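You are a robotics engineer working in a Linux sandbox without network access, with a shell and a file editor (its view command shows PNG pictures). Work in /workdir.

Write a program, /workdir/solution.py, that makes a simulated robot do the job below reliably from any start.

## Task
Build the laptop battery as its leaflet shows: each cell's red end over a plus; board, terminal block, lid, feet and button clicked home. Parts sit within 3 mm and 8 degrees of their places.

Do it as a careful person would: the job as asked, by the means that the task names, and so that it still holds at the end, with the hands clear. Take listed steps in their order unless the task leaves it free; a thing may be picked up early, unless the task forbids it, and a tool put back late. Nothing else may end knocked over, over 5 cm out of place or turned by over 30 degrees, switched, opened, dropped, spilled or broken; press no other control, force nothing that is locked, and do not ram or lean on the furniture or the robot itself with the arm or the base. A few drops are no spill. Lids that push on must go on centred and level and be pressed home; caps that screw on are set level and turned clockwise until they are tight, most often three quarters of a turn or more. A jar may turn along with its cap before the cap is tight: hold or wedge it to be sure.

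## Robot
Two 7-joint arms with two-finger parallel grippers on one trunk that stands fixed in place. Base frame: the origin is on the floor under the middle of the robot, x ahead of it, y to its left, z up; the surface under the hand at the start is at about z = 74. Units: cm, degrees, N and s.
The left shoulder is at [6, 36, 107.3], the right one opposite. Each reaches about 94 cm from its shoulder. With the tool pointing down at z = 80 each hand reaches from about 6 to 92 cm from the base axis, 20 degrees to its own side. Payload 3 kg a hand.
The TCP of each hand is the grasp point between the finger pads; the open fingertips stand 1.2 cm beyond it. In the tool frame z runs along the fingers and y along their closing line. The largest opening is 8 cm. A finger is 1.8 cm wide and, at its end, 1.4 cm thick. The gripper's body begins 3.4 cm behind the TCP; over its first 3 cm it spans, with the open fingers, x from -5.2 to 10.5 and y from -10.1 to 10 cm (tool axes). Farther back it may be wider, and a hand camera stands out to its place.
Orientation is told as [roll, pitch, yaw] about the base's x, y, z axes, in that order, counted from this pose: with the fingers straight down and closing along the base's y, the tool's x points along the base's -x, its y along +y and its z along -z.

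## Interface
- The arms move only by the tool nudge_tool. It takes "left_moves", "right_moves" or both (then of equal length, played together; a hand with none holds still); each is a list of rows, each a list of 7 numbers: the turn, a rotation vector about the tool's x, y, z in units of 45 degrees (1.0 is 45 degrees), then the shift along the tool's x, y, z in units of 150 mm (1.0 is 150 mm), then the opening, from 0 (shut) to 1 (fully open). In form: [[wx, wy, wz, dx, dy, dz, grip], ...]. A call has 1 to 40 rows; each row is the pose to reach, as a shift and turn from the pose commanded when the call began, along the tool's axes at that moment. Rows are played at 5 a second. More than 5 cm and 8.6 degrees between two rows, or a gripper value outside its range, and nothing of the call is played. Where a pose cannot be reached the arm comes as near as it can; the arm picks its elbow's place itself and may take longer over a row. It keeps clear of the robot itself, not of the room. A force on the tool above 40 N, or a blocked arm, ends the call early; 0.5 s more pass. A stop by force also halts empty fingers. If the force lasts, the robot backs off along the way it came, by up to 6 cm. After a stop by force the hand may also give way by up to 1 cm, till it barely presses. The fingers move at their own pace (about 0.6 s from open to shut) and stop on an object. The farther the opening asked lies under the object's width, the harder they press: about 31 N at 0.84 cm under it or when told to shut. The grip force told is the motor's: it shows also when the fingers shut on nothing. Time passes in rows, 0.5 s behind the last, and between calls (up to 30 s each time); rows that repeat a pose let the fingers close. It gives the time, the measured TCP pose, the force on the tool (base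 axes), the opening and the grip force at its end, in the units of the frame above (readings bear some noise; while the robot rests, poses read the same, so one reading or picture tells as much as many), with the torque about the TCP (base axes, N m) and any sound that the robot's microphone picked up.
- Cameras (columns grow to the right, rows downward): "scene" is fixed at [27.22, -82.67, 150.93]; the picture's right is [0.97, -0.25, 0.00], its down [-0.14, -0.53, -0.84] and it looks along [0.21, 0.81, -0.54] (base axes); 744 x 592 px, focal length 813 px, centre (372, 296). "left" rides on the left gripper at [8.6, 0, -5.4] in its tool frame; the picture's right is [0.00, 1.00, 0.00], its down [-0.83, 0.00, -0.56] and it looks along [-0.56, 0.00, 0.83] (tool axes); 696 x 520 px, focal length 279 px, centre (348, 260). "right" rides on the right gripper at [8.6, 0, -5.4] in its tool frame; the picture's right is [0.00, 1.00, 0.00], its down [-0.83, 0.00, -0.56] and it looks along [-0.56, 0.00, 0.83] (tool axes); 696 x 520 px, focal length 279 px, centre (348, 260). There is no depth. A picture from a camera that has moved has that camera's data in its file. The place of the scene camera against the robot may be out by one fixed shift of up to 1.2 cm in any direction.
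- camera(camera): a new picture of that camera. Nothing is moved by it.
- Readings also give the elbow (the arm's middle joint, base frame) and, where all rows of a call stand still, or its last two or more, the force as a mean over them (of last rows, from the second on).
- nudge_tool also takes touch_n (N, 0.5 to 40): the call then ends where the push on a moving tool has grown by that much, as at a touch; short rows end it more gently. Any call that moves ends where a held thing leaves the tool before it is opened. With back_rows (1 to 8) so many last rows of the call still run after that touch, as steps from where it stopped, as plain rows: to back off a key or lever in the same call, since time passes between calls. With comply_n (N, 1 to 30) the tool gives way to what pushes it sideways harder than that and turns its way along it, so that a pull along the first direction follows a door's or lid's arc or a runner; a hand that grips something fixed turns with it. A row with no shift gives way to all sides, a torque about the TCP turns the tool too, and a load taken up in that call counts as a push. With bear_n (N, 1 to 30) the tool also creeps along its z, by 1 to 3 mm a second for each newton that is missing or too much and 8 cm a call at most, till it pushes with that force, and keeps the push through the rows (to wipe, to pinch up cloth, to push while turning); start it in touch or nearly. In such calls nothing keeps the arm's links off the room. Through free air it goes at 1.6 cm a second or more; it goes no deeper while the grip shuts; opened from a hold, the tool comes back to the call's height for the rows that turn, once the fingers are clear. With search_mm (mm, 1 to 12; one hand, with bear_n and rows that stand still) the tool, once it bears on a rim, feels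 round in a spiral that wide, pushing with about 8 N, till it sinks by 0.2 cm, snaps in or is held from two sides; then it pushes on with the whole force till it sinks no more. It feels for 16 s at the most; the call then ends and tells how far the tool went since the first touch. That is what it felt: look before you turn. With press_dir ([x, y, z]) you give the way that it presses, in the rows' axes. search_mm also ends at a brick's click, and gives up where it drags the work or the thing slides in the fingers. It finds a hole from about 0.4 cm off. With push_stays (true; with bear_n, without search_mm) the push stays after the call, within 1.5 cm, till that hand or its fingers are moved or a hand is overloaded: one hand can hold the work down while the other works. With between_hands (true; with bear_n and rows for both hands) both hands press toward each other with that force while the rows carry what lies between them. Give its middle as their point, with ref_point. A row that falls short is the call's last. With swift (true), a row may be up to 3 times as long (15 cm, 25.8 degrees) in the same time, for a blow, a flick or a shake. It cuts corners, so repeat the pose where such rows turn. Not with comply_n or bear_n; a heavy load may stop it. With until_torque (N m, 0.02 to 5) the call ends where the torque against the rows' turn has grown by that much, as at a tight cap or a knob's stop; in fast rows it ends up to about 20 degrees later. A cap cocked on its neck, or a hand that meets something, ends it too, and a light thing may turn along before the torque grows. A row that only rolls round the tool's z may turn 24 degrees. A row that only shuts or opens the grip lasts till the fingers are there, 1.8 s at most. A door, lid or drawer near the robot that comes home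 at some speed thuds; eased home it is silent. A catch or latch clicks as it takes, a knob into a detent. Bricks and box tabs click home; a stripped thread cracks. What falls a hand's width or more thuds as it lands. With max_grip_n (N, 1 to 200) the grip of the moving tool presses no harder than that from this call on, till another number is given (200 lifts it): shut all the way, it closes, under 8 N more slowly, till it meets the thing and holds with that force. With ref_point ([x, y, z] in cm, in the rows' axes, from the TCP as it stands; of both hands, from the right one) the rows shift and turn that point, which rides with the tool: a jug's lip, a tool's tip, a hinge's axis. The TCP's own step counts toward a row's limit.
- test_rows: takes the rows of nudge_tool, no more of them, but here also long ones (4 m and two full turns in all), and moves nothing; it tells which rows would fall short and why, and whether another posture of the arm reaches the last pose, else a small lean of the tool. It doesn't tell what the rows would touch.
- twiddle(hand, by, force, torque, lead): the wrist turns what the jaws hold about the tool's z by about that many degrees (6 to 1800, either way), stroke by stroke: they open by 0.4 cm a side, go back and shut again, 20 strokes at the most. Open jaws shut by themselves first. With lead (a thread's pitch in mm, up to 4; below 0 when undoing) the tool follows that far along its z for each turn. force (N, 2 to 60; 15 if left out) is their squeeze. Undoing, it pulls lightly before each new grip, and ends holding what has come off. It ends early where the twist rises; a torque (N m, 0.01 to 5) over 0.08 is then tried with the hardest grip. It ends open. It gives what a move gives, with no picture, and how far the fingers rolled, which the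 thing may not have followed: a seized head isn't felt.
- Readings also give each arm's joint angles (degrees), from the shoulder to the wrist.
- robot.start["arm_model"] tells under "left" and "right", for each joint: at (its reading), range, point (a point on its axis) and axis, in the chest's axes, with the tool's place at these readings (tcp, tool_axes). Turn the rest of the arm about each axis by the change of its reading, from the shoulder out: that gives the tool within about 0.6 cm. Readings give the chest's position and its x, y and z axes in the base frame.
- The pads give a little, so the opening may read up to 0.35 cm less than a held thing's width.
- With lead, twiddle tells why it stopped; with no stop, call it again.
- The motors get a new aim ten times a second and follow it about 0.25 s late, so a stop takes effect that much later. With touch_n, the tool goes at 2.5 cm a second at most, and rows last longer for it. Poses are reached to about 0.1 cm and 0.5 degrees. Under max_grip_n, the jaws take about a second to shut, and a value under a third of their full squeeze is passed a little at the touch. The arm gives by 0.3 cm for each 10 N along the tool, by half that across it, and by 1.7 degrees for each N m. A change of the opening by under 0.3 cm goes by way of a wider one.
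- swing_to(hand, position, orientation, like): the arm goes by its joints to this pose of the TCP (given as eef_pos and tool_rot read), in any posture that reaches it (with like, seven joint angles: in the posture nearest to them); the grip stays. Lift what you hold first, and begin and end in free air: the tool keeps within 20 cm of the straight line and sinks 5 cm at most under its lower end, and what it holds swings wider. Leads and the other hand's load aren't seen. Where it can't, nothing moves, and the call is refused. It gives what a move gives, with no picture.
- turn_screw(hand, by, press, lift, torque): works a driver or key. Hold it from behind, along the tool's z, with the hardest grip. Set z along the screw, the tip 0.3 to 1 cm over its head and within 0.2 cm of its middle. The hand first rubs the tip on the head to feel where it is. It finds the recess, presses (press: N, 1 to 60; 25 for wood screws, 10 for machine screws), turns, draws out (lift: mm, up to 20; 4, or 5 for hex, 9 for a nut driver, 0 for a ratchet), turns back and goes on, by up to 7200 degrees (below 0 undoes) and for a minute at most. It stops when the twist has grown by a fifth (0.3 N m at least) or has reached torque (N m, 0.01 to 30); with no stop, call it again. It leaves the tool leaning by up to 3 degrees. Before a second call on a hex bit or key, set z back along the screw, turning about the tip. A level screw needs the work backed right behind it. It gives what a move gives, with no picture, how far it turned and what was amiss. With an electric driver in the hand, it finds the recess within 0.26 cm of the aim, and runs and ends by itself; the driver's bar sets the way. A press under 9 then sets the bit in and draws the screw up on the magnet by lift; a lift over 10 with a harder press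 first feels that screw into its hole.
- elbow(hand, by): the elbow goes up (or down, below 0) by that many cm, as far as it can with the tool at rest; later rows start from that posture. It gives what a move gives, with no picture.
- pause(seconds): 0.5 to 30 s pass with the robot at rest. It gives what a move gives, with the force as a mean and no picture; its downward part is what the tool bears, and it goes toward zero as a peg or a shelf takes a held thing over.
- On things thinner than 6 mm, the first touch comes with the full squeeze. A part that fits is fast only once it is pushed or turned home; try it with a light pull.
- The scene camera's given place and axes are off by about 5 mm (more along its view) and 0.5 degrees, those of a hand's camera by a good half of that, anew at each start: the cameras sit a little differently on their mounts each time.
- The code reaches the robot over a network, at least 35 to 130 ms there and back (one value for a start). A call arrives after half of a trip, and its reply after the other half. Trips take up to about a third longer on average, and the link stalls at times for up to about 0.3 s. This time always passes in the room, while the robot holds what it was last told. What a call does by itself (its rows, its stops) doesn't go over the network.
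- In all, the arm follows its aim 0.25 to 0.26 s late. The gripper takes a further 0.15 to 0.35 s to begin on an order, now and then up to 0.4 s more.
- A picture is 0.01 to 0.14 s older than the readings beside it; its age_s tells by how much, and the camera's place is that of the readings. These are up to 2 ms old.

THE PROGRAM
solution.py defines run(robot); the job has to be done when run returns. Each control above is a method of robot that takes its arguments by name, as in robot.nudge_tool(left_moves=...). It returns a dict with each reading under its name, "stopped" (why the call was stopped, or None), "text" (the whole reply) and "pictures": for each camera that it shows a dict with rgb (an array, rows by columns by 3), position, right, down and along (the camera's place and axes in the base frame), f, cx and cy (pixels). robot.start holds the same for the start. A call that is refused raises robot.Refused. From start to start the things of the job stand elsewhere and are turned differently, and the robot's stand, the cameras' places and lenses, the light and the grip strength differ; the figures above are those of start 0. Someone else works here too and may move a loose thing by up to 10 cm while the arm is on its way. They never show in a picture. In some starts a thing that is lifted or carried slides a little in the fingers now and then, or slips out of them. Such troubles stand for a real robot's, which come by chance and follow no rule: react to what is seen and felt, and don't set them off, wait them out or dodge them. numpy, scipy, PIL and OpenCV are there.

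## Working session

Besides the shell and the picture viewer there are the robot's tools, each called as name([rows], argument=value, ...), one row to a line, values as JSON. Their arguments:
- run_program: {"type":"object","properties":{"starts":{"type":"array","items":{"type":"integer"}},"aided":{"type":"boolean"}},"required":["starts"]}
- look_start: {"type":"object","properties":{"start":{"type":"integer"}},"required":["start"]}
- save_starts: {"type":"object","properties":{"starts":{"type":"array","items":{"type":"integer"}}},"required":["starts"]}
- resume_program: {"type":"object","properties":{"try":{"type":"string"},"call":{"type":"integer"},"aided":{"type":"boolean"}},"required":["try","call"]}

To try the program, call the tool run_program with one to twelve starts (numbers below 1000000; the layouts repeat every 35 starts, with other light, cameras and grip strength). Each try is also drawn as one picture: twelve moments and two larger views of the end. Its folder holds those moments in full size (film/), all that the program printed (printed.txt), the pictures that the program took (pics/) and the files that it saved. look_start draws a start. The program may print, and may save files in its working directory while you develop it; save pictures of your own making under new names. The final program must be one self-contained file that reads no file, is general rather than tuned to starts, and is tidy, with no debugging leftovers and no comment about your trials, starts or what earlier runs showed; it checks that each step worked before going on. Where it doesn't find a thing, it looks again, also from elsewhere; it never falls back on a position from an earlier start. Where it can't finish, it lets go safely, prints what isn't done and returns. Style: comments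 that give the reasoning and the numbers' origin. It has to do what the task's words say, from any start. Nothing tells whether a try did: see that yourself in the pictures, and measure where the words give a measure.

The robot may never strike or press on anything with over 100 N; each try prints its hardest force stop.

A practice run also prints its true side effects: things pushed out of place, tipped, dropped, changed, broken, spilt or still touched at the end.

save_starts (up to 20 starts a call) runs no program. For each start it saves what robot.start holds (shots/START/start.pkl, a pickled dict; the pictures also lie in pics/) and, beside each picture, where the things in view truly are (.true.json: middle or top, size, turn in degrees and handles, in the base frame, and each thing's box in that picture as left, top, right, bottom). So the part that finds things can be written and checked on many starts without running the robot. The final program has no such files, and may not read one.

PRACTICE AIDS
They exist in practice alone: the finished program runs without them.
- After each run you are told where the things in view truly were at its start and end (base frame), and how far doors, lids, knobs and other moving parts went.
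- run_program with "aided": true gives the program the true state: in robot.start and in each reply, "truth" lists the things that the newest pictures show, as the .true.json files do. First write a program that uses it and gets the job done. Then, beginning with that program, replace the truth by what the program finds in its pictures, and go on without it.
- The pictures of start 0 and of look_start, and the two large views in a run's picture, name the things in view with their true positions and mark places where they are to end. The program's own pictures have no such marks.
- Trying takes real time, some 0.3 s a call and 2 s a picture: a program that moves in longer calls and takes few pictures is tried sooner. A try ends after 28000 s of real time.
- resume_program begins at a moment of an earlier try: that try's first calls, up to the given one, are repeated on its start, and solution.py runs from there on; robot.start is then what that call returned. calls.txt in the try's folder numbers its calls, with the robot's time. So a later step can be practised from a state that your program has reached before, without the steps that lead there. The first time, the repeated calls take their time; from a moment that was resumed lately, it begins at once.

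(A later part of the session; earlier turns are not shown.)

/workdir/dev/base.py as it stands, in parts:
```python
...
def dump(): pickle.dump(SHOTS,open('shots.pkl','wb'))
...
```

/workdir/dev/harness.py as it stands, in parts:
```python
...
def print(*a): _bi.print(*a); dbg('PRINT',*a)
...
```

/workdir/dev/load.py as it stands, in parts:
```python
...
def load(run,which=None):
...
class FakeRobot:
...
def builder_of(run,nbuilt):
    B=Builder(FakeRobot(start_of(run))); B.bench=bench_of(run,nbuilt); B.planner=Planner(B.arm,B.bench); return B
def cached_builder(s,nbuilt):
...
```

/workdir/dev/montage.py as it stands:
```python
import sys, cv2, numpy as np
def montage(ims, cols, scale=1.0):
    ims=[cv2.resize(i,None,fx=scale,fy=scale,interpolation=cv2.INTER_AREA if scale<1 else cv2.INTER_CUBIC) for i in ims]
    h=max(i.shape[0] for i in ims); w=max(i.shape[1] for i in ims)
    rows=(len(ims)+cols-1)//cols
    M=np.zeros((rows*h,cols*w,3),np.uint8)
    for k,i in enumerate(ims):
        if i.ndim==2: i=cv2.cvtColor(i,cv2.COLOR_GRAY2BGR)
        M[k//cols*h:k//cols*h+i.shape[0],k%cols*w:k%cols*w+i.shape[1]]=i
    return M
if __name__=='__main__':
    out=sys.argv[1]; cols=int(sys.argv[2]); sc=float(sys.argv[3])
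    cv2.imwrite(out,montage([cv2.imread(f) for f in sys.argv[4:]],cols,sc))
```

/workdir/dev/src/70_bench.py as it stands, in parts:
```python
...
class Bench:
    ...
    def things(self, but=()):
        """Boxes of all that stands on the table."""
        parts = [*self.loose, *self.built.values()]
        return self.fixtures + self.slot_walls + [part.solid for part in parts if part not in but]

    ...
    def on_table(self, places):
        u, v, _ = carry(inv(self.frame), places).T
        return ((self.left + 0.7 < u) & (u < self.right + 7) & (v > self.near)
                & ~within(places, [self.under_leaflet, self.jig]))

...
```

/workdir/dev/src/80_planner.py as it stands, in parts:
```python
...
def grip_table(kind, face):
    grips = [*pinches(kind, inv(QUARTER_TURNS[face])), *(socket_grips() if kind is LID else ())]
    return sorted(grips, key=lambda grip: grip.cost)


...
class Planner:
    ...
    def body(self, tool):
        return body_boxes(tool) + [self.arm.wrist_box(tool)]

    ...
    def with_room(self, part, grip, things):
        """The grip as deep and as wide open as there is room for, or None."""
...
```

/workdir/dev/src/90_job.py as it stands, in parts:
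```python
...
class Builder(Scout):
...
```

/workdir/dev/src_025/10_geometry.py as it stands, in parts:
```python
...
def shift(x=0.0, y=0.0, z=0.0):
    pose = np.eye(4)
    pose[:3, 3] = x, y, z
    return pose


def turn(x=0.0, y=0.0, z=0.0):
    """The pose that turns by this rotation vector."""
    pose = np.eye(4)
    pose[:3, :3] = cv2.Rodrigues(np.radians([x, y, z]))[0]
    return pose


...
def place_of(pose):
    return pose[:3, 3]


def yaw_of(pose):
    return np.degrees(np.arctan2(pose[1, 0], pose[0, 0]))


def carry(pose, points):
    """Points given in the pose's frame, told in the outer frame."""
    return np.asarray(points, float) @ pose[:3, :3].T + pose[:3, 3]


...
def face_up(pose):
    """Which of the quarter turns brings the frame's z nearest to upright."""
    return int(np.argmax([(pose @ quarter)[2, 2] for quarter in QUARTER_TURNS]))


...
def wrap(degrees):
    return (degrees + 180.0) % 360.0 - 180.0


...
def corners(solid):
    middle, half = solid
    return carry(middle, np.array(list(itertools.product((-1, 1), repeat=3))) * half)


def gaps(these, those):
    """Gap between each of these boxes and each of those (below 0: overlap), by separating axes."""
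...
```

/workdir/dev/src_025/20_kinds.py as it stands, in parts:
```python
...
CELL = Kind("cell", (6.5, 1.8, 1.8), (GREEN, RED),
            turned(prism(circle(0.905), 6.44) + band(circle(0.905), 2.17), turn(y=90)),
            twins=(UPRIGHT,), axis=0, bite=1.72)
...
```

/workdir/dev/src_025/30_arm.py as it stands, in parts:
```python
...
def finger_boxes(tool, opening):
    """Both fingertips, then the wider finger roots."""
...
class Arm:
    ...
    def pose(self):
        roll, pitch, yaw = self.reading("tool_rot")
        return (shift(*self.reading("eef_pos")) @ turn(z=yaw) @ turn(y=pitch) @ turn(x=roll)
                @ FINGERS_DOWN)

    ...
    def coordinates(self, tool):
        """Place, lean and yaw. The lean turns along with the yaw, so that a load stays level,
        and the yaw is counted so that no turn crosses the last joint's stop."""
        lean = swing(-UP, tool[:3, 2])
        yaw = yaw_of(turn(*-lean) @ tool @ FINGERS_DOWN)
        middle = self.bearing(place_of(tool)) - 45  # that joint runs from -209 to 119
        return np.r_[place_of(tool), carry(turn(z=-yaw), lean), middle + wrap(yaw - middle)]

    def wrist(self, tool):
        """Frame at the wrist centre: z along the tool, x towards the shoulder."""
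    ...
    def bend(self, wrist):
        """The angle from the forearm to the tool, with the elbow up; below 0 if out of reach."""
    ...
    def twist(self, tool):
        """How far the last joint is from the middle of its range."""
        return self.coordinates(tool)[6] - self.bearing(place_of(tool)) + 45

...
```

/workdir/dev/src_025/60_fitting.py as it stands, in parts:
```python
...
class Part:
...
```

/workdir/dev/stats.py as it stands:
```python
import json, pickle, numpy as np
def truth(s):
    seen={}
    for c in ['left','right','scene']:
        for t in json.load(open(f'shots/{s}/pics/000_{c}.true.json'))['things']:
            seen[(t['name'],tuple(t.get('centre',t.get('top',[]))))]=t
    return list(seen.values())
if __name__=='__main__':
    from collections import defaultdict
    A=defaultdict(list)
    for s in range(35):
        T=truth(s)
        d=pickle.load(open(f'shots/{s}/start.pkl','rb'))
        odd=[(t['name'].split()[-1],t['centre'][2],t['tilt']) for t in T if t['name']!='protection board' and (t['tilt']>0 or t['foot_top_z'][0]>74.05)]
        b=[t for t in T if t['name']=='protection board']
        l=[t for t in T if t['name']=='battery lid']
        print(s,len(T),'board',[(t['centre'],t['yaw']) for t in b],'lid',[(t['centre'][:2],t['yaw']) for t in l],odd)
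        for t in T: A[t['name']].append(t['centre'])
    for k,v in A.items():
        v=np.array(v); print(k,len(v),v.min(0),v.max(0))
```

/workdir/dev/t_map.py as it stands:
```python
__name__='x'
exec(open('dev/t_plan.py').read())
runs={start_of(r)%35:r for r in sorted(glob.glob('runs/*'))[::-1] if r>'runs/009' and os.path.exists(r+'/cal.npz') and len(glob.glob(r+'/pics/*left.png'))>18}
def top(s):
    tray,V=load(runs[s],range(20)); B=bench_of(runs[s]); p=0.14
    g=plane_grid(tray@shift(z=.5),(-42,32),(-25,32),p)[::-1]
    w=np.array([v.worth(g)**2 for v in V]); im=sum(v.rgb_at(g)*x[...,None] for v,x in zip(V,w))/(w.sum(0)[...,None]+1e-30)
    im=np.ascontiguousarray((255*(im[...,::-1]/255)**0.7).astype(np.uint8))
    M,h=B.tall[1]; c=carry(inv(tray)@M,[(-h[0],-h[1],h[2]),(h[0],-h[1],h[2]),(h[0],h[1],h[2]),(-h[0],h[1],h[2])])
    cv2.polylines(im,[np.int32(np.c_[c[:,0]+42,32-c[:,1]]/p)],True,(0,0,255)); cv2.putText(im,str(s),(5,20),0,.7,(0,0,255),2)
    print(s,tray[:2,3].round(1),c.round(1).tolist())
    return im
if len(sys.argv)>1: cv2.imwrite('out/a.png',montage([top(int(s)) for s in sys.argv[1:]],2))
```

View /workdir/runs/026_start151/film.png

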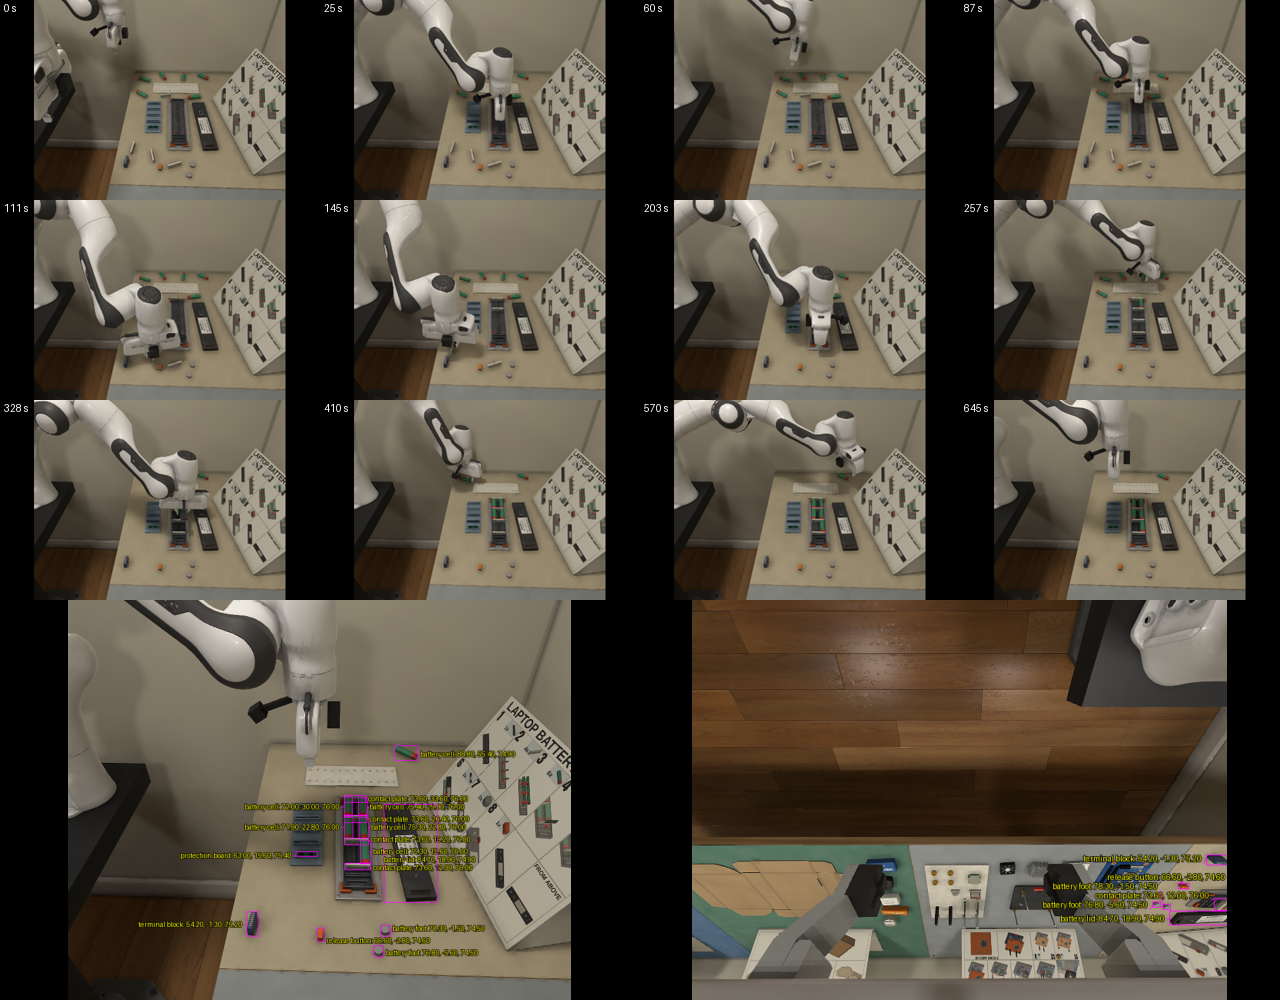

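```bash
cd /workdir && cat dev/load.py; ls dev; for s in 142 151; do echo == $s; grep -n "PLAN\|PRINT\|EXAMINED\|STOCK" runs/026_start$s/log.txt | cut -c1-170 | head -24; done; for r in runs/*_start11 runs/*_start81; do echo $r; grep "PLAN cell" $r/log.txt | cut -c1-150| tail -3; done
```

```text
import glob, json, sys, os, pickle, time
sys.path.insert(0,'/workdir/dev')
from montage import montage
from stats import truth
for _f in sorted(glob.glob('/workdir/dev/src/*.py')): exec(compile(open(_f).read(),_f,'exec'))
def load(run,which=None):
    cal=np.load(run+'/cal.npz'); meta=[json.loads(l) for l in open(run+'/views.jsonl')]
    meta=[m for m in meta if m['cam']=='left']
    files=sorted((f for f in glob.glob(run+'/pics/*_left.png') if not f.endswith('/000_left.png')),key=lambda f:int(os.path.basename(f).split('_')[0]))
    V=[]; cam=Camera(cal['mount'])
    for k,(f,m) in enumerate(zip(files,meta)):
        if which is not None and k not in which: continue
        p=json.load(open(f[:-3]+'json')); p['rgb']=cv2.imread(f)[...,::-1]
        r,pi,y=m['rot']; tool=shift(*m['pos'])@turn(z=y)@turn(y=pi)@turn(x=r)@FINGERS_DOWN
        v=View(p,tool,m['w'],cam); v.raw=np.ascontiguousarray(p['rgb'][...,::-1]); v.truth=m['truth']; v.k=k; V.append(v)
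    cam.table_tone=cal['tone'] if 'tone' in cal else table_tone(V[:6],cal['tray'])
    return cal['tray'],V
def start_of(run): return int(run.split('start')[-1])
SURVEYS=sorted(glob.glob('/workdir/runs/009_*')+glob.glob('/workdir/runs/010_*'),key=start_of)

KINDS={'cell':CELL,'plate':PLATE,'board':BOARD,'block':BLOCK,'lid':LID,'foot':FOOT,'button':BUTTON}
def true_pose(t):
    k=KINDS[t['name'].split()[-1]]; P=shift(*t['centre'])@turn(z=t['yaw'])
    if k is LID: P=P@shift(z=-0.25)
    return k,P
def overlay(v,kind,pose,r=None,size=200,gam=0.7,others=()):
    c=v.project(place_of(pose)); r=r or max(25,1.25*abs(v.project(corners((pose,kind.half)))-c).max()); sc=size/2/r
    M=np.array([[sc,0,size/2-sc*c[0]],[0,sc,size/2-sc*c[1]]])
    im=cv2.warpAffine(v.raw,M,(size,size),flags=cv2.INTER_CUBIC); im=(255*(im/255.)**gam).astype(np.uint8)
    for P,col in [(o,(255,255,0)) for o in others]+[(pose,(255,0,255))]:
        for q in v.project(carry(P,outline_in(v,kind,P,())[0])):
            q=(M@np.r_[q,1]).round().astype(int)
            if 0<=q.min() and q.max()<size: im[q[1],q[0]]=col
    return im
def old_shots(r):
    S=pickle.load(open(f'runs/{r}_start0/shots.pkl','rb')); tray,V=load('runs/009_start0',range(6)); out=[]
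    for p in S:
        m=p['reading']; r_,pi,y=m['left_tool_rot']; tool=shift(*m['left_eef_pos'])@turn(z=y)@turn(y=pi)@turn(x=r_)@FINGERS_DOWN
        v=View(p,tool,m['left_width'],V[0].camera); v.raw=np.ascontiguousarray(p['rgb'][...,::-1]); v.tag=p['tag']; v.truth=p['reply'].get('truth'); out.append(v)
    return tray,out
def dbg(*a): pass

np.set_printoptions(precision=2,suppress=True,linewidth=170)
def bench_of(run,nbuilt=0):
    tray,V=load(run,range(20)); b=Bench(V[:8],tray); b.find_fixtures(b.sweep(V))
    for s in SEATS[:nbuilt]:
        b.built[s]=Part(s.kind,b.seat_pose(s))
        if s.kind is LID: b.hosts[LID]=b.seat_pose(s)
    b.covered=nbuilt>=12
    return b
def pics_before(run,word):
    out=[];k=None
    for l in open(run+'/log.txt'):
        if ' pic ' in l: k=int(l.split()[-1])
        if l.startswith(word): out.append((k,l.strip()))
    return out
class FakeRobot:
    def __init__(s,n): s.start=pickle.load(open(f'/workdir/shots/{n%35}/start.pkl','rb'))
def builder_of(run,nbuilt):
    B=Builder(FakeRobot(start_of(run))); B.bench=bench_of(run,nbuilt); B.planner=Planner(B.arm,B.bench); return B
def cached_builder(s,nbuilt):
    d,T=pickle.load(open('/workdir/out/benches.pkl','rb'))[s]
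    b=Bench.__new__(Bench); b.__dict__=d; b.hosts={TRAY:b.frame}
    for seat in SEATS[:nbuilt]:
        b.built[seat]=Part(seat.kind,b.seat_pose(seat))
        if seat.kind is LID: b.hosts[LID]=b.seat_pose(seat)
    b.loose=[Part(*true_pose(t)) for t in T if t['name'].split()[-1] in KINDS and true_pose(t)[0] in [x.kind for x in SEATS[nbuilt+1:]]]
    B=Builder(FakeRobot(s)); B.bench=b; B.planner=Planner(B.arm,b); return B
base.py
benches.py
cases.py
check.py
collect.py
ed.py
geo.py
harness.py
heights.py
inject.py
load.py
montage.py
moved.py
moves.py
pics.py
rolls.py
short.py
show.py
slides.py
slips.py
src
src_013
src_025
stats.py
sum.py
t_board.py
t_btn.py
t_cal.py
t_chart.py
t_col.py
t_cover.py
t_dim.py
t_edge.py
t_edges.py
t_elbow.py
t_elbow2.py
t_end.py
t_explore.py
t_face.py
t_false.py
t_fit0.py
t_flat.py
t_guess.py
t_held.py
t_ik.py
t_lid.py
t_map.py
t_mark.py
t_mem.py
t_one.py
t_plan.py
t_room.py
t_sec.py
t_size.py
t_slid.py
t_top.py
t_tray.py
t_why.py
x_topple.py
== 142
47:STOCK lid 0.77 cell 0.75 cell 0.74 cell 0.72 cell 0.70 cell 0.69 cell 0.68 block 0.60 utton 0.68 board 0.67 foot 0.73 foot 0.72 plate 0.62 plate 0.53 plate 0.50 plate 
48:PLAN contact plate True 0.04 [39.66 -3.18 76.23 -0.02 -0.01  0.   -6.26] 0.48
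71:PLAN contact plate True 0.25 [ 46.92   4.33  76.25   0.06   0.01   0.   -40.82] 0.48
99:PLAN contact plate True 0.25 [  47.41   -2.52   76.24   -0.06    0.      0.   -156.38] 0.48
121:PLAN contact plate True 0.25 [  38.8    34.24   76.24    0.02   -0.      0.   -152.29] 0.48
151:PLAN cell True 0.08 [  39.95    5.35   75.31    0.      0.05    0.   -104.85] 1.8
178:PLAN cell True 4.1 [63.11 43.89 76.08  0.    0.29  0.   -4.4 ] 1.8
204:PLAN cell False 0.0 [72.5  38.04 75.33  0.    0.    0.   -5.57] 6.5
229:EXAMINED cell [52.13 -7.47 74.87] 0.0 [52.04 -7.49 74.88] [-0. -0.  1.] 0.77
230:PLAN cell True 1.26 [52.04 -7.49 75.3   0.   -0.08  0.   53.91] 1.8
257:PLAN cell False 0.0 [65.5  20.48 75.33 -0.03  0.    0.    0.11] 6.5
284:EXAMINED cell [52.18 -7.51 74.89] 0.0 [52.11 -7.47 74.9 ] [0. 0. 1.] 0.75
285:PLAN cell True 0.34 [ 52.11  -7.47  75.32   0.    -0.01   0.   -90.37] 1.8
309:PLAN cell False 2.75 [  54.44   47.95   75.64   -0.     33.      0.   -115.95] 6.5
335:EXAMINED cell [52.15 -7.55 74.88] 0.0 [52.19 -7.53 74.89] [ 0. -0.  1.] 0.76
336:PLAN cell True 0.66 [  52.19   -7.53   75.31    0.     -0.      0.   -206.35] 1.8
360:PLAN cell False 4.17 [ 78.87  46.17  75.32  -0.01  -0.03   0.   -42.8 ] 1.8
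367:PRINT Looking again, as the cell is no longer where it was.
385:EXAMINED cell [84.82 45.55 74.93] 0.74 [84.83 45.56 74.88] [ 0. -0.  1.] 0.51
386:PRINT Looking again, as there is no way to grip a cell.
401:EXAMINED cell [84.82 45.56 74.92] 0.75 [84.84 45.56 74.89] [-0.  0.  1.] 0.52
402:PRINT Looking again, as there is no way to grip a cell.
417:EXAMINED cell [84.83 45.55 74.9 ] 0.76 [84.83 45.55 74.89] [ 0. -0.  1.] 0.5
418:PRINT Looking again, as there is no way to grip a cell.
== 151
47:STOCK lid 0.80 cell 0.75 cell 0.71 cell 0.70 cell 0.68 cell 0.68 cell 0.67 block 0.65 utton 0.70 board 0.68 foot 0.70 foot 0.68 plate 0.59 plate 0.54 plate 0.51 plate 
48:PLAN contact plate True 0.08 [67.93 37.86 76.2   0.    0.01  0.   15.14] 0.48
75:PLAN contact plate True 0.25 [ 63.47   1.78  76.22   0.03  -0.02   0.   -76.45] 0.48
105:PLAN contact plate True 0.29 [ 55.7    5.32  76.2   -0.17  -0.02   0.   -97.14] 0.48
130:PLAN contact plate True 0.26 [  71.78   -1.8    76.18    0.16    0.02    0.   -159.16] 0.48
159:PLAN cell True 0.77 [  82.22   37.07   75.26    0.     -0.04    0.   -170.38] 1.8
189:PLAN cell True 0.96 [77.71 54.79 75.31 -0.   -0.01  0.   83.06] 1.8
220:PLAN cell True 1.38 [ 55.92  38.61  75.3    0.    -0.     0.   -38.54] 1.8
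251:PLAN cell True 3.92 [ 66.88  53.84  75.34  -0.     0.04   0.   115.93] 1.8
283:PLAN cell False 0.4 [56.33 51.77 75.3  -0.   -0.    0.   64.99] 6.5
310:EXAMINED cell [62.48  6.47 74.89] 0.0 [62.43  6.43 74.89] [-0. -0.  1.] 0.74
311:PLAN cell True 1.17 [62.43  6.43 75.31 -0.   -0.06  0.   65.11] 1.8
338:PRINT Looking again, as there is no way to grip a cell.
354:EXAMINED cell [88.79 55.45 74.88] 0.72 [88.78 55.45 74.89] [-0.  0.  1.] 0.72
355:PRINT Looking again, as there is no way to grip a cell.
370:EXAMINED cell [88.79 55.44 74.89] 0.73 [88.8  55.44 74.88] [-0.  0.  1.] 0.72
371:PRINT Looking again, as there is no way to grip a cell.
386:EXAMINED cell [88.8  55.44 74.9 ] 0.7 [88.79 55.44 74.88] [-0.  0.  1.] 0.71
387:PRINT Looking again, as there is no way to grip a cell.
402:EXAMINED cell [88.81 55.44 74.88] 0.72 [88.8  55.46 74.9 ] [-0.  0.  1.] 0.7
403:PRINT Looking again, as there is no way to grip a cell.
418:EXAMINED cell [88.79 55.44 74.88] 0.75 [88.78 55.45 74.89] [-0.  0.  1.] 0.7
419:PRINT Looking again, as there is no way to grip a cell.
434:EXAMINED cell [88.82 55.45 74.88] 0.72 [88.79 55.46 74.88] [-0.  0.  1.] 0.69
runs/012_start11
runs/013_start11
PLAN cell True 4.22 [ 57.93  50.95  75.83  10.59  22.66  -0.   -25.04] 1.8
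PLAN cell False 15.17 [  88.73   55.31   75.56   35.74  -22.07    0.   -121.72] 6.5
PLAN cell True 0.33 [ 61.66   5.08  75.73   0.01   0.01  -0.   -51.69] 1.8
runs/014_start11
runs/023_start81
PLAN cell True 1.14 [62.58  6.74 75.17 -0.    0.02  0.   64.53] 1.8
PLAN cell False 6.15 [  88.7    55.36   75.58    0.05   41.99    0.   -124.7 ] 6.5
PLAN cell True 0.34 [ 62.54   6.79  75.2    0.    -0.     0.   -49.05] 1.8
runs/024_start81
```

```bash
cd /workdir && cat dev/t_cover.py; echo ----; cat dev/t_why.py; echo ----; cat dev/moved.py; echo ---; cat dev/moves.py
```

```text
exec(open('dev/load.py').read())
class FakeRobot:
    def __init__(s,n): s.start=pickle.load(open(f'shots/{n%35}/start.pkl','rb'))
run='runs/018_start'+sys.argv[1]; b=bench_of(run); B=Builder(FakeRobot(start_of(run))); B.bench=b; P=B.planner=Planner(B.arm,b)
kind=KINDS[sys.argv[2]]; th=[t for t in b.things() if not any(t is x for x in b.trivets)]
G=grip_table(kind,0); print(run,'grips',len(G),'wall',round(b.left,1),'tray',place_of(b.frame),'leaflet',carry(inv(b.frame),corners(b.under_leaflet))[0])
us=b.left+np.array([3.5,5,7,9,12,15,18]); print('   ',us-b.left)
for v in (26,22,18,14,8,0,-10,-18):
    row=''
    for u in us:
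        c=''
        for yaw in range(0,180,30):
            p=Part(kind,b.frame@shift(u,v,kind.half[2])@turn(z=yaw))
            g=next((g for g in (P.with_room(p,g,th) for g in G) if g),None) if b.on_table(p.place[None])[0] else 0
            c+='#' if g is None else '/' if g==0 else '.' if g.cost<6 else 'o' if g.cost<11 else 'X'
        row+=' '+c
    print('%3d'%v,row,flush=True)
----
import sys; args=sys.argv[1:]; sys.argv=sys.argv[:1]
exec(open('dev/t_map.py').read())
np.set_printoptions(suppress=True,linewidth=200)
for a in args:
    s,u,v=map(float,a.split(',')); b=builder_of(runs[int(s)]); B,P,arm=b.bench,b.planner,b.arm
    p=min(B.loose,key=lambda p:norm(carry(inv(B.frame),p.place)[:2]-(u,v)))
    order=[x.kind for x in SEATS]
    B.loose=[q for q in B.loose if q is p or order.index(q.kind)>order.index(p.kind)]
    th=B.things([p]); R=[]
    for g in grip_table(p.kind,face_up(p.pose)):
        t=p.pose@g.tool; w=arm.wrist(t); span=72-1.3-norm(arm.shoulder-place_of(w))
        tall=gaps(P.body(t)+finger_boxes(t,g.opening+.4),B.tall); low=gaps(P.body(t),[B.table,p.solid]+th).min()
        fin=max(gaps(finger_boxes(shift(z=l)@t,g.opening+.4)+finger_boxes(shift(z=l)@t,g.opening+.7),th).min() for l in (0,max(0,g.spare)))
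        m=[span,arm.bend(w)/10 if span>0 else 9,(148-abs(arm.twist(t)))/10,tall[:,0].min()-.3,tall[:,1].min()-.3,(low-.1)*10,(fin-.02)*10]
        R.append((min(m),m,tall.argmin(0),arm.coordinates(t)[3:].round(),g))
    R.sort(key=lambda r:-r[0]); print(a,p.kind.name,(p.place-B.frame[2,3]*UP).round(2),'feasible',sum(r[0]>0 for r in R),sum(P.with_room(p,r[4],th) is not None for r in R if r[0]>0),'span bend twist wall leaflet low fingers')
    for r in R[:3]: print('  ',np.round(r[1],1),r[2],r[3],round(r[4].width,1),round(r[4].cost,1))
----
"""moved.py RUN START: where the cell rest is in each picture"""
exec(open('dev/load.py').read())
for s in sys.argv[2:]:
    run='runs/%s_start%s'%(sys.argv[1],s)
    b=bench_of(run); rest=b.trivets[0][0].copy(); rest[2,3]=b.frame[2,3]+0.2; r0=rest.copy()
    ns=[json.loads(l)['n'] for l in open(run+'/views.jsonl')]; lastn=0
    for k in range(20,min(len(ns),90)):
        v=load(run,[k])[1][0]
        if v.shows(corners((rest,REST.half))).mean()<0.45 or norm(v.eye-place_of(rest))>30: continue
        f=max((fit(REST,rest@shift(dx,dy),[v],lying_slack(REST,rest,0.5,0,0,1.5)) for dx,dy in [(0,0),(0,2),(0,-2),(0,4),(0,-4),(1.2,0),(-1.2,0),(2.4,0),(-2.4,0)]),key=lambda p:p.support-0.03*norm(p.place-place_of(rest)))
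        if f.support>0.4:
            if norm(f.place-place_of(rest))>0.45: print(s,'calls',lastn,ns[k],'pic',k,f.place-place_of(r0),round(f.support,2)); rest=f.pose
            lastn=ns[k]
---
# true moves of things that were not near the hand between two pictures
import json,sys,glob,numpy as np
for run in sorted(glob.glob(f'/workdir/runs/{sys.argv[1]}_start'+(sys.argv[2] if len(sys.argv)>2 else '*'))):
    last={}
    for l in open(run+'/views.jsonl'):
        m=json.loads(l)
        for t in m['truth'] or []:
            n=t['name'].split()[-1]
            if n in('cell','plate','foot'): continue
            c=np.array(t['centre']); near=np.linalg.norm((c-m['pos'])[:2])<(8 if n=='lid' else 3)
            if n in last and not near and not last[n][2] and (np.linalg.norm(c-last[n][0])>0.35): print(run[-8:],n,'between',last[n][1],m['n'],last[n][0],c,t['tilt'])
            last[n]=(c,m['n'],near)
```

```bash
cd /workdir && cat > dev/t_why2.py <<'EOF'
exec(open('dev/load.py').read())
def why(B,p):
    b,P,arm=B.bench,B.planner,B.arm
    th=b.things([p]); R=[]
    for g in grip_table(p.kind,face_up(p.pose)):
        t=p.pose@g.tool; w=arm.wrist(t); span=72-1.3-norm(arm.shoulder-place_of(w))
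        tall=gaps(P.body(t)+finger_boxes(t,g.opening+.4),b.tall); low=gaps(P.body(t),[b.table,p.solid]+th).min()
        fin=max(gaps(finger_boxes(shift(z=l)@t,g.opening+.4)+finger_boxes(shift(z=l)@t,g.opening+.7),th).min() for l in (0,max(0,g.spare)))
        m=[span,arm.bend(w)/10 if span>0 else 9,(148-abs(arm.twist(t)))/10,tall[:,0].min()-.3,tall[:,1].min()-.3,(low-.1)*10,(fin-.02)*10]
        R.append((min(m),m,tall.argmin(0),arm.coordinates(t)[3:].round(),g))
    R.sort(key=lambda r:-r[0]); print(p.kind.name,carry(inv(b.frame),p.place),'feasible',sum(r[0]>0 for r in R),sum(P.with_room(p,r[4],th) is not None for r in R if r[0]>0),'span bend twist wall leaflet low fingers')
    for r in R[:5]: print('  ',np.round(r[1],1),r[2],r[3],round(r[4].width,1),round(r[4].cost,1))
if __name__=='__main__':
  for s,(x,y,yaw) in ((151,(88.8,55.44,-42)),(142,(84.84,45.56,-18))):
    B=builder_of('runs/026_start%d'%s,9); b=B.bench
    print('shoulder',B.arm.shoulder,'wall',b.left,'leaflet',carry(inv(b.frame),corners(b.tall[1])).round(1).tolist())
    why(B,Part(CELL,shift(x,y,b.frame[2,3]+0.9)@turn(z=yaw)))
  print([ (n,np.round(Builder(FakeRobot(n)).arm.shoulder,1).tolist()) for n in (0,1,2,3,11)])
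  for n in (35,36,70,1000): print(n,pickle.load(open(f'shots/{n}/start.pkl','rb'))['chest position'])
EOF
OMP_NUM_THREADS=1 python dev/t_why2.py; python - <<'EOF'
import json,glob,numpy as np
R=[]
for n in range(35):
    d=json.load(open(glob.glob(f'/workdir/shots/{n}/pics/*scene*.true.json')[0])); ts=d if isinstance(d,list) else d['things']
    sh=[t for t in ts if 'shell' in t['name']]
    if not sh: continue
    o=np.array(sh[0]['centre'])
    for t in ts:
        if t['name']=='battery cell':
            c=np.array(t['centre']); R.append((n,o[1]-c[1],c[0]-o[0],np.hypot(c[0]-6,c[1]-36),t['yaw']))
R=np.array(R); print(len(R),R.min(0),R.max(0)); np.set_printoptions(suppress=True,precision=1); print(R[np.argsort(-R[:,2])][:14]); print(R[np.argsort(-R[:,3])][:8])
EOF
```

```text
shoulder [  6.01  36.   107.28] wall -40.42444623690841 leaflet [[-17.8, 27.9, -5.4], [-15.9, 17.5, 0.6], [-20.5, 42.3, 20.4], [-18.6, 32.0, 26.4], [23.4, 35.7, -5.5], [25.4, 25.3, 0.5], [20.7, 50.1, 20.3], [22.7, 39.8, 26.3]]
cell [-34.86  15.13   0.9 ] feasible 0 0 span bend twist wall leaflet low fingers
   [ 0.6  3.9  5.5 -0.1  5.3  7.3 61.7] [0 0] [   0.   42.    0. -125.] 6.5 4.7
   [-0.8  9.   6.1 -1.1  5.6 10.6 66.7] [2 0] [  -0.   33.    0. -119.] 6.5 4.9
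   [ 1.3  3.2  4.8 -1.1  6.   7.3 57.9] [0 0] [  -0.   42.    0. -132.] 6.5 3.5
   [-1.5  9.   6.7 -1.3  5.4 11.7 69.1] [2 0] [  -0.   33.    0. -113.] 6.5 5.9
   [ 0.5  4.   4.8 -1.6  6.5 18.3 61.1] [0 0] [   0.   33.    0. -132.] 6.5 2.8
shoulder [  6.02  35.99 107.31] wall -40.48672473339111 leaflet [[-24.3, 27.3, -5.4], [-24.2, 16.8, 0.6], [-24.3, 42.0, 20.4], [-24.3, 31.4, 26.4], [17.7, 27.7, -5.5], [17.8, 17.1, 0.5], [17.6, 42.3, 20.3], [17.7, 31.7, 26.3]]
cell [-29.99  26.18   0.9 ] feasible 0 0 span bend twist wall leaflet low fingers
   [ 4.8  4.8 12.9 -0.  -0.4 20.6 71.7] [2 1] [ 12.   2.   0. -57.] 1.8 14.0
   [ 5.1  4.4 12.8 -0.4 -0.  21.1 76.5] [2 0] [ 12.  -4.   0. -57.] 1.8 13.4
   [ 0.7  6.9 13.  -0.4 -0.5 28.2 84.2] [2 0] [  0.   0.   0. -56.] 1.8 9.4
   [ 4.3  4.9 12.9  0.2 -0.6 22.2 77.1] [2 1] [ 12.   2.   0. -57.] 1.8 12.9
   [ 4.5  4.5 12.8 -0.2 -0.6 24.4 83.2] [2 0] [ 12.  -4.   0. -57.] 1.8 12.0
[(0, [6.0, 36.0, 107.3]), (1, [6.0, 36.0, 107.3]), (2, [6.0, 36.0, 107.3]), (3, [6.0, 36.0, 107.3]), (11, [6.0, 36.0, 107.3])]
35 [-0.01, -0.0, 107.3]
36 [0.01, 0.0, 107.31]
70 [0.01, -0.01, 107.31]
1000 [0.01, 0.0, 107.31]Traceback (most recent call last):
  File "<stdin>", line 11, in <module>
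    return umr_minimum(a, axis, None, out, keepdims, initial, where)
ValueError: zero-size array to reduction operation minimum which has no identity
```

```bash
cd /workdir && cat > /tmp/t.py <<'EOF'
exec(open('dev/load.py').read())
import re
D=pickle.load(open('/workdir/out/benches.pkl','rb')); R=[]
for n,(d,T) in sorted(D.items()):
    for t in T:
        if t['name']=='battery cell':
            c=np.array(t['centre']); u,v,_=carry(inv(d['frame']),c); R.append((n,u,v,np.hypot(c[0]-6,c[1]-36),t['yaw']))
R=np.array(R); print(len(D),len(R),R.min(0),R.max(0)); print(R[np.argsort(-R[:,2])][:10]); print(R[np.argsort(-R[:,3])][:6])
for run in sorted(glob.glob('runs/02[0356]_*')):
    L=open(run+'/log.txt').read().split('\n'); tray=np.load(run+'/cal.npz')['tray']
    for i,l in enumerate(L):
        if 'no longer where' in l:
            p=[x for x in L[:i] if x.startswith('PLAN')][-1]; e=[x for x in L[i:] if x.startswith(('EXAMINED','PLAN'))][:1]
            a=np.array(re.findall(r'\[(.*?)\]',p)[0].split(),float)[:3]
            if e and e[0].startswith('EX'):
                b=np.array(re.findall(r'\[(.*?)\]',e[0])[0].split(),float)[:3]
                print(run[5:],p.split('[')[0],carry(inv(tray),a)[:2],'->',carry(inv(tray),b)[:2],round(norm(a-b),1),'reach',round(np.hypot(b[0]-6,b[1]-36)))
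EOF
OMP_NUM_THREADS=1 python /tmp/t.py
```

```text
35 35 [   0.    -34.63  -20.61   31.4  -177.  ] [ 34.    -7.55  22.83  86.53 170.  ]
[[  10.    -28.73   22.83   86.53 -177.  ]
 [  32.    -26.93   20.22   83.15   84.  ]
 [  29.    -26.34   19.1    78.43  -48.  ]
 [  24.    -18.5    18.55   81.36  -83.  ]
 [   6.    -18.17   15.68   73.44 -107.  ]
 [  23.    -24.39   15.62   78.5    63.  ]
 [  21.    -26.46   15.18   83.12  -92.  ]
 [  30.    -17.44   13.21   55.98 -166.  ]
 [   4.     -7.55   13.1    57.27   36.  ]
 [  17.    -22.27   12.95   59.81   35.  ]]
[[  10.    -28.73   22.83   86.53 -177.  ]
 [  32.    -26.93   20.22   83.15   84.  ]
 [  21.    -26.46   15.18   83.12  -92.  ]
 [  24.    -18.5    18.55   81.36  -83.  ]
 [  23.    -24.39   15.62   78.5    63.  ]
 [  29.    -26.34   19.1    78.43  -48.  ]]
020_start36 PLAN cell True 1.4  [-20.5   25.37] -> [-23.72  19.68] 6.6 reach 72
020_start38 PLAN cell False 0.0  [ -4.9  -20.99] -> [  1.41 -21.08] 6.3 reach 47
020_start65 PLAN cell True 0.34  [24.72  3.77] -> [19.19  8.13] 7.1 reach 64
023_start72 PLAN cell True 1.27  [23.2  -6.71] -> [ 19.63 -13.82] 8.0 reach 56
023_start81 PLAN cell True 2.72  [-18.11 -17.78] -> [-25.6  -18.55] 7.5 reach 50
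023_start91 PLAN board True 0.49  [-27.16  13.25] -> [-11.99   0.83] 19.6 reach 69
023_start93 PLAN lid False 2.16  [-2.8  13.83] -> [ 4.2  13.79] 7.1 reach 80
025_start106 PLAN cell True 0.28  [22.89 -6.63] -> [24.47  0.73] 7.5 reach 70
026_start142 PLAN cell False 4.17  [-30.61  20.21] -> [-29.98  26.16] 6.0 reach 79
026_start143 PLAN cell True 0.78  [ 26.12 -15.39] -> [ 17.86 -14.37] 8.3 reach 62
026_start148 PLAN lid True 5.84  [18.14 14.17] -> [ 5.42 13.63] 12.9 reach 62
```

```bash
cd /workdir && cat > dev/t_alley.py <<'EOF'
exec(open('dev/load.py').read())
rng=np.random.default_rng(1)
t0=time.time(); G=grip_table(CELL,0); print(len(G),'grips',time.time()-t0)
D=pickle.load(open('/workdir/out/benches.pkl','rb')); n=0; bad=[]
only=pickle.load(open('out/alley_bad.pkl','rb')) if len(sys.argv)>1 else None
for s in range(35):
    B=cached_builder(s,9); b,P=B.bench,B.planner
    for t in D[s][1]:
        if not t['name'].endswith('cell'): continue
        c=np.array(t['centre']); u,v,_=carry(inv(b.frame),c)
        for k in range(8):
            a=rng.uniform(0,360); r=rng.uniform(6,9); yaw=t['yaw']+rng.uniform(-60,60)
            p=Part(CELL,shift(*c[:2],b.frame[2,3]+0.9)@turn(z=a)@shift(r)@turn(z=yaw-a))
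            th=b.things()
            if not b.on_table(corners(p.solid)).all() or gaps([p.solid],th+b.tall).min()<1.0 or norm((p.place-B.arm.shoulder)[:2])>88: continue
            n+=1; key=(s,t['name'],k)
            if only is not None and key not in [o[0] for o in only]: continue
            t0=time.time()
            g=next((g for g in (P.with_room(p,g,th) for g in G) if g),None)
            if g is None or only is not None:
                print(s,carry(inv(b.frame),p.place)[:2],round(wrap(yaw)),'reach',round(norm((p.place-B.arm.shoulder)[:2])),'leaflet',carry(inv(b.frame),corners(b.under_leaflet))[0][:2],g and (round(g.cost,1),g.width,B.arm.coordinates(p.pose@g.tool)[3:].round()),'%.0fs'%(time.time()-t0),flush=True)
            if g is None: bad.append((key,p.pose))
print(len(bad),'of',n)
if only is None: pickle.dump(bad,open('out/alley_bad.pkl','wb'))
EOF
OMP_NUM_THREADS=1 timeout 560 python dev/t_alley.py
```

```text
5096 grips 0.2324678897857666
29 [-25.97  27.97] -98 reach 87 leaflet [-20.69  19.61] None 1s
32 [-33.98  22.01] 110 reach 86 leaflet [-21.06  18.81] None 1s
2 of 69
```

```bash
cd /workdir && cat dev/benches.py; cat dev/stats.py | head -20; python - <<'EOF'
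exec(open('dev/load.py').read())
D=pickle.load(open('/workdir/out/benches.pkl','rb')); print([t['name'] for t in D[3][1]])
EOF
```

```text
exec(open('dev/load.py').read())
# cache of benches (with the stock at the start from the truth) for all layouts
out={}
for run in sorted(glob.glob('runs/01[3-9]_*'),reverse=True)+SURVEYS:
    s=start_of(run)
    if s in out: continue
    b=bench_of(run,0); d=dict(b.__dict__); d['hosts']=None
    T={}
    for l in list(open(run+'/views.jsonl'))[:20]:
        for t in json.loads(l)['truth'] or []: T[t['name']]=t
    out[s]=(d,list(T.values()))
pickle.dump(out,open('out/benches.pkl','wb'))
print(sorted(out),[t['name'] for t in out[0][1]])
import json, pickle, numpy as np
def truth(s):
    seen={}
    for c in ['left','right','scene']:
        for t in json.load(open(f'shots/{s}/pics/000_{c}.true.json'))['things']:
            seen[(t['name'],tuple(t.get('centre',t.get('top',[]))))]=t
    return list(seen.values())
if __name__=='__main__':
    from collections import defaultdict
    A=defaultdict(list)
    for s in range(35):
        T=truth(s)
        d=pickle.load(open(f'shots/{s}/start.pkl','rb'))
        odd=[(t['name'].split()[-1],t['centre'][2],t['tilt']) for t in T if t['name']!='protection board' and (t['tilt']>0 or t['foot_top_z'][0]>74.05)]
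        b=[t for t in T if t['name']=='protection board']
        l=[t for t in T if t['name']=='battery lid']
        print(s,len(T),'board',[(t['centre'],t['yaw']) for t in b],'lid',[(t['centre'][:2],t['yaw']) for t in l],odd)
        for t in T: A[t['name']].append(t['centre'])
    for k,v in A.items():
        v=np.array(v); print(k,len(v),v.min(0),v.max(0))
['battery cell', 'contact plate', 'protection board', 'terminal block', 'battery lid', 'battery foot', 'release button', 'battery shell', 'slotted stand', 'battery leaflet', 'computer board', 'top plate', 'cell rest']
```

```bash
cd /workdir && sed -i "s/for t in D\[s\]\[1\]:/for ti,t in enumerate(truth(s)):/; s/key=(s,t\['name'\],k)/key=(s,ti,k)/" dev/t_alley.py && OMP_NUM_THREADS=1 timeout 560 python dev/t_alley.py
```

```text
5096 grips 0.21791505813598633
0 [-27.33  25.59] -118 reach 84 leaflet [-21.04  20.68] None 1s
0 [-33.02  27.  ] 176 reach 87 leaflet [-21.04  20.68] None 1s
1 [-18.96  32.34] 67 reach 85 leaflet [-14.04  21.72] None 1s
3 [-33.98  22.36] -69 reach 86 leaflet [-17.82  23.25] None 1s
3 [-30.82  24.22] -82 reach 87 leaflet [-17.82  23.25] None 1s
6 [-36.57  -7.48] 160 reach 53 leaflet [-17.15  16.53] None 2s
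7 [-21.93  27.97] 76 reach 86 leaflet [-14.92  18.73] None 1s
9 [-37.26  -8.52] -4 reach 54 leaflet [-19.09  22.53] None 2s
17 [-36.99  -3.96] -172 reach 53 leaflet [-17.65  22.03] None 2s
21 [-33.26  18.78] -79 reach 87 leaflet [-15.68  21.43] None 1s
22 [-37.74 -12.3 ] 176 reach 51 leaflet [-15.58  24.87] None 2s
23 [-31.36  23.2 ] 137 reach 87 leaflet [-24.64  19.94] None 1s
25 [-35.63  15.05] 177 reach 74 leaflet [-33.51  21.96] None 2s
28 [-37.66   0.5 ] -173 reach 56 leaflet [-16.39  21.79] None 2s
28 [-37.01 -15.87] -153 reach 40 leaflet [-16.39  21.79] None 2s
31 [-37.73 -13.32] -174 reach 56 leaflet [-21.47  23.77] None 2s
33 [-37.35  -9.56] -5 reach 53 leaflet [-19.56  20.41] None 2s
17 of 417
```

```bash
cd /workdir && cat > /tmp/t.py <<'EOF'
__name__='x'
exec(open('dev/t_why2.py').read().replace('R[:5]','R[:2]'))
for key,pose in pickle.load(open('out/alley_bad.pkl','rb')):
    B=cached_builder(key[0],9); print(key[0],round(yaw_of(pose)),end=' '); why(B,Part(CELL,pose))
EOF
sed -i "s/^if __name__=='__main__':/if len(sys.argv)>1:/" dev/t_why2.py; sed -i "1d" /tmp/t.py; OMP_NUM_THREADS=1 timeout 560 python /tmp/t.py | sed 's/span bend.*//'
```

```text
0 -118 cell [-27.33  25.59   0.9 ] feasible 0 0 
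   [  0.1   4.8  13.9  -0.    0.1  13.7 101.1] [0 0] [  0. -25.   0. -28.] 6.5 2.1
   [  1.5   3.6  13.2  -0.1  -0.2   1.1 103. ] [0 0] [ -0. -31.   0. -21.] 6.5 3.8
0 176 cell [-33.02  27.     0.9 ] feasible 0 0 
   [  2.2   3.2   1.9  -1.4  -1.4   6.6 110.1] [0 0] [ -14.   31.    0. -162.] 1.8 12.3
   [  0.7   3.4   3.5  -1.5  -1.5  19.  119.4] [0 0] [  -0.   33.    0. -146.] 1.8 10.7
1 67 cell [-18.96  32.34   0.9 ] feasible 0 0 
   [ -0.9   9.   11.9  -0.6  -0.5  14.6 100.1] [4 1] [ 12. -22.   0. -76.] 1.8 12.0
   [ -1.1   9.   12.    1.9  -1.2  17.4 100.8] [4 1] [ 12. -16.   0. -75.] 1.8 11.5
3 -69 cell [-33.98  22.36   0.9 ] feasible 0 0 
   [ 0.7  3.1  4.4 -1.4  4.   3.6 90.6] [0 0] [   0.   42.    0. -140.] 6.5 6.7
   [-1.2  9.   8.  -1.4  5.2  5.6 55.2] [4 0] [  12.   34.    0. -104.] 1.8 9.9
3 -82 cell [-30.82  24.22   0.9 ] feasible 0 0 
   [ 0.1  2.2  2.7 -0.6  1.5  2.  97.4] [4 0] [  -0.   42.    0. -159.] 6.5 5.7
   [-1.4  9.   6.8 -1.4  2.8  1.9 68.5] [4 0] [  12.   34.    0. -118.] 1.8 11.5
6 160 cell [-36.57  -7.48   0.9 ] feasible 0 0 
   [21.2  4.4 12.2 -0.4 18.6  1.4 25. ] [2 3] [ 12.  34.   0. -55.] 1.8 15.5
   [16.6  6.4 11.9 -0.4 13.9  7.3 30.2] [0 3] [  0.  42.   0. -58.] 1.8 15.4
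7 76 cell [-21.93  27.97   0.9 ] feasible 0 0 
   [-0.8  9.  12.7 -1.1 -0.6 14.6 97.6] [4 1] [ 12. -22.   0. -67.] 1.8 14.5
   [-1.2  9.  12.7  1.3 -1.2 17.4 99.4] [4 1] [ 12. -16.   0. -66.] 1.8 14.0
9 -4 cell [-37.26  -8.52   0.9 ] feasible 0 0 
   [25.2  2.9  2.7 -0.  24.5  7.2 79.1] [1 0] [ -0. -25.   0.  99.] 6.5 4.2
   [24.9  2.9  8.3 -0.  21.8  2.4 63.5] [2 0] [ -0.  51.   0. -87.] 6.5 5.4
17 -172 cell [-36.99  -3.96   0.9 ] feasible 0 0 
   [25.7  2.7  8.1 -0.2 16.7  2.4 45.4] [2 0] [  0.  51.   0. -69.] 6.5 6.4
   [24.3  3.5  8.7 -0.7 16.1  2.4 41.5] [6 3] [ -0.  51.   0. -63.] 6.5 7.4
21 -79 cell [-33.26  18.78   0.9 ] feasible 0 0 
   [-1.7  9.   7.1 -1.7  6.4  2.1 47.4] [4 0] [  12.   34.    0. -115.] 1.8 11.5
   [-2.1  9.   7.1 -1.9  6.3  8.9 44.9] [4 0] [  12.   28.    0. -115.] 1.8 12.5
22 176 cell [-37.74 -12.3    0.9 ] feasible 0 0 
   [28.4  2.1  8.  -0.6 28.1  0.5 79.8] [2 0] [ -0.  51.   0. -87.] 6.5 5.4
   [27.9  2.7  2.4 -0.7 31.5  7.2 97.3] [0 0] [ -0. -25.   0. 105.] 6.5 5.2
23 137 cell [-31.36  23.2    0.9 ] feasible 0 0 
   [ 0.6  2.6 -0.1 -1.1 -0.8  7.9 88.5] [0 0] [ -12.   34.    0. -187.] 1.8 9.9
   [ 0.1  2.8 -0.1 -0.6 -1.3  7.9 94.6] [0 0] [ -12.   34.    0. -187.] 1.8 11.5
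25 177 cell [-35.63  15.05   0.9 ] feasible 0 0 
   [ 3.4  6.5  0.9  0.6 -0.  24.7 45. ] [1 0] [ -0. -19.   0. 106.] 6.5 4.8
   [ 3.8  6.3  0.9 -0.   0.9 25.8 44.2] [1 0] [ -0. -13.   0. 106.] 6.5 4.2
28 -173 cell [-37.66   0.5    0.9 ] feasible 0 0 
   [23.6  2.9  3.  -0.4 20.1  7.2 79.4] [1 0] [ -0. -25.   0.  90.] 6.5 3.2
   [22.7  3.4  2.3 -0.6 18.7  7.2 72.6] [1 2] [  0. -25.   0.  97.] 6.5 2.1
28 -153 cell [-37.01 -15.87   0.9 ] feasible 0 0 
   [34.   2.6  9.3 -0.2 26.6  2.4 66.8] [2 0] [ -0.  51.   0. -76.] 6.5 6.4
   [32.6  3.4  9.9 -0.2 25.3  2.4 70.3] [2 0] [  0.  51.   0. -70.] 6.5 5.4
31 -174 cell [-37.73 -13.32   0.9 ] feasible 0 0 
   [23.   3.1  2.8 -0.7 27.2  7.2 79.7] [1 0] [ -0. -25.   0. 103.] 6.5 3.2
   [23.1  3.   8.1 -0.7 26.4  2.4 63.7] [2 0] [ -0.  51.   0. -84.] 6.5 4.2
33 -5 cell [-37.35  -9.56   0.9 ] feasible 0 0 
   [26.1  2.6  8.1 -0.1 20.8  2.4 60.4] [2 0] [ -0.  51.   0. -88.] 6.5 5.4
   [25.5  3.1  2.3 -0.2 24.1  7.2 67.8] [1 0] [  0. -25.   0. 104.] 6.5 5.2
```

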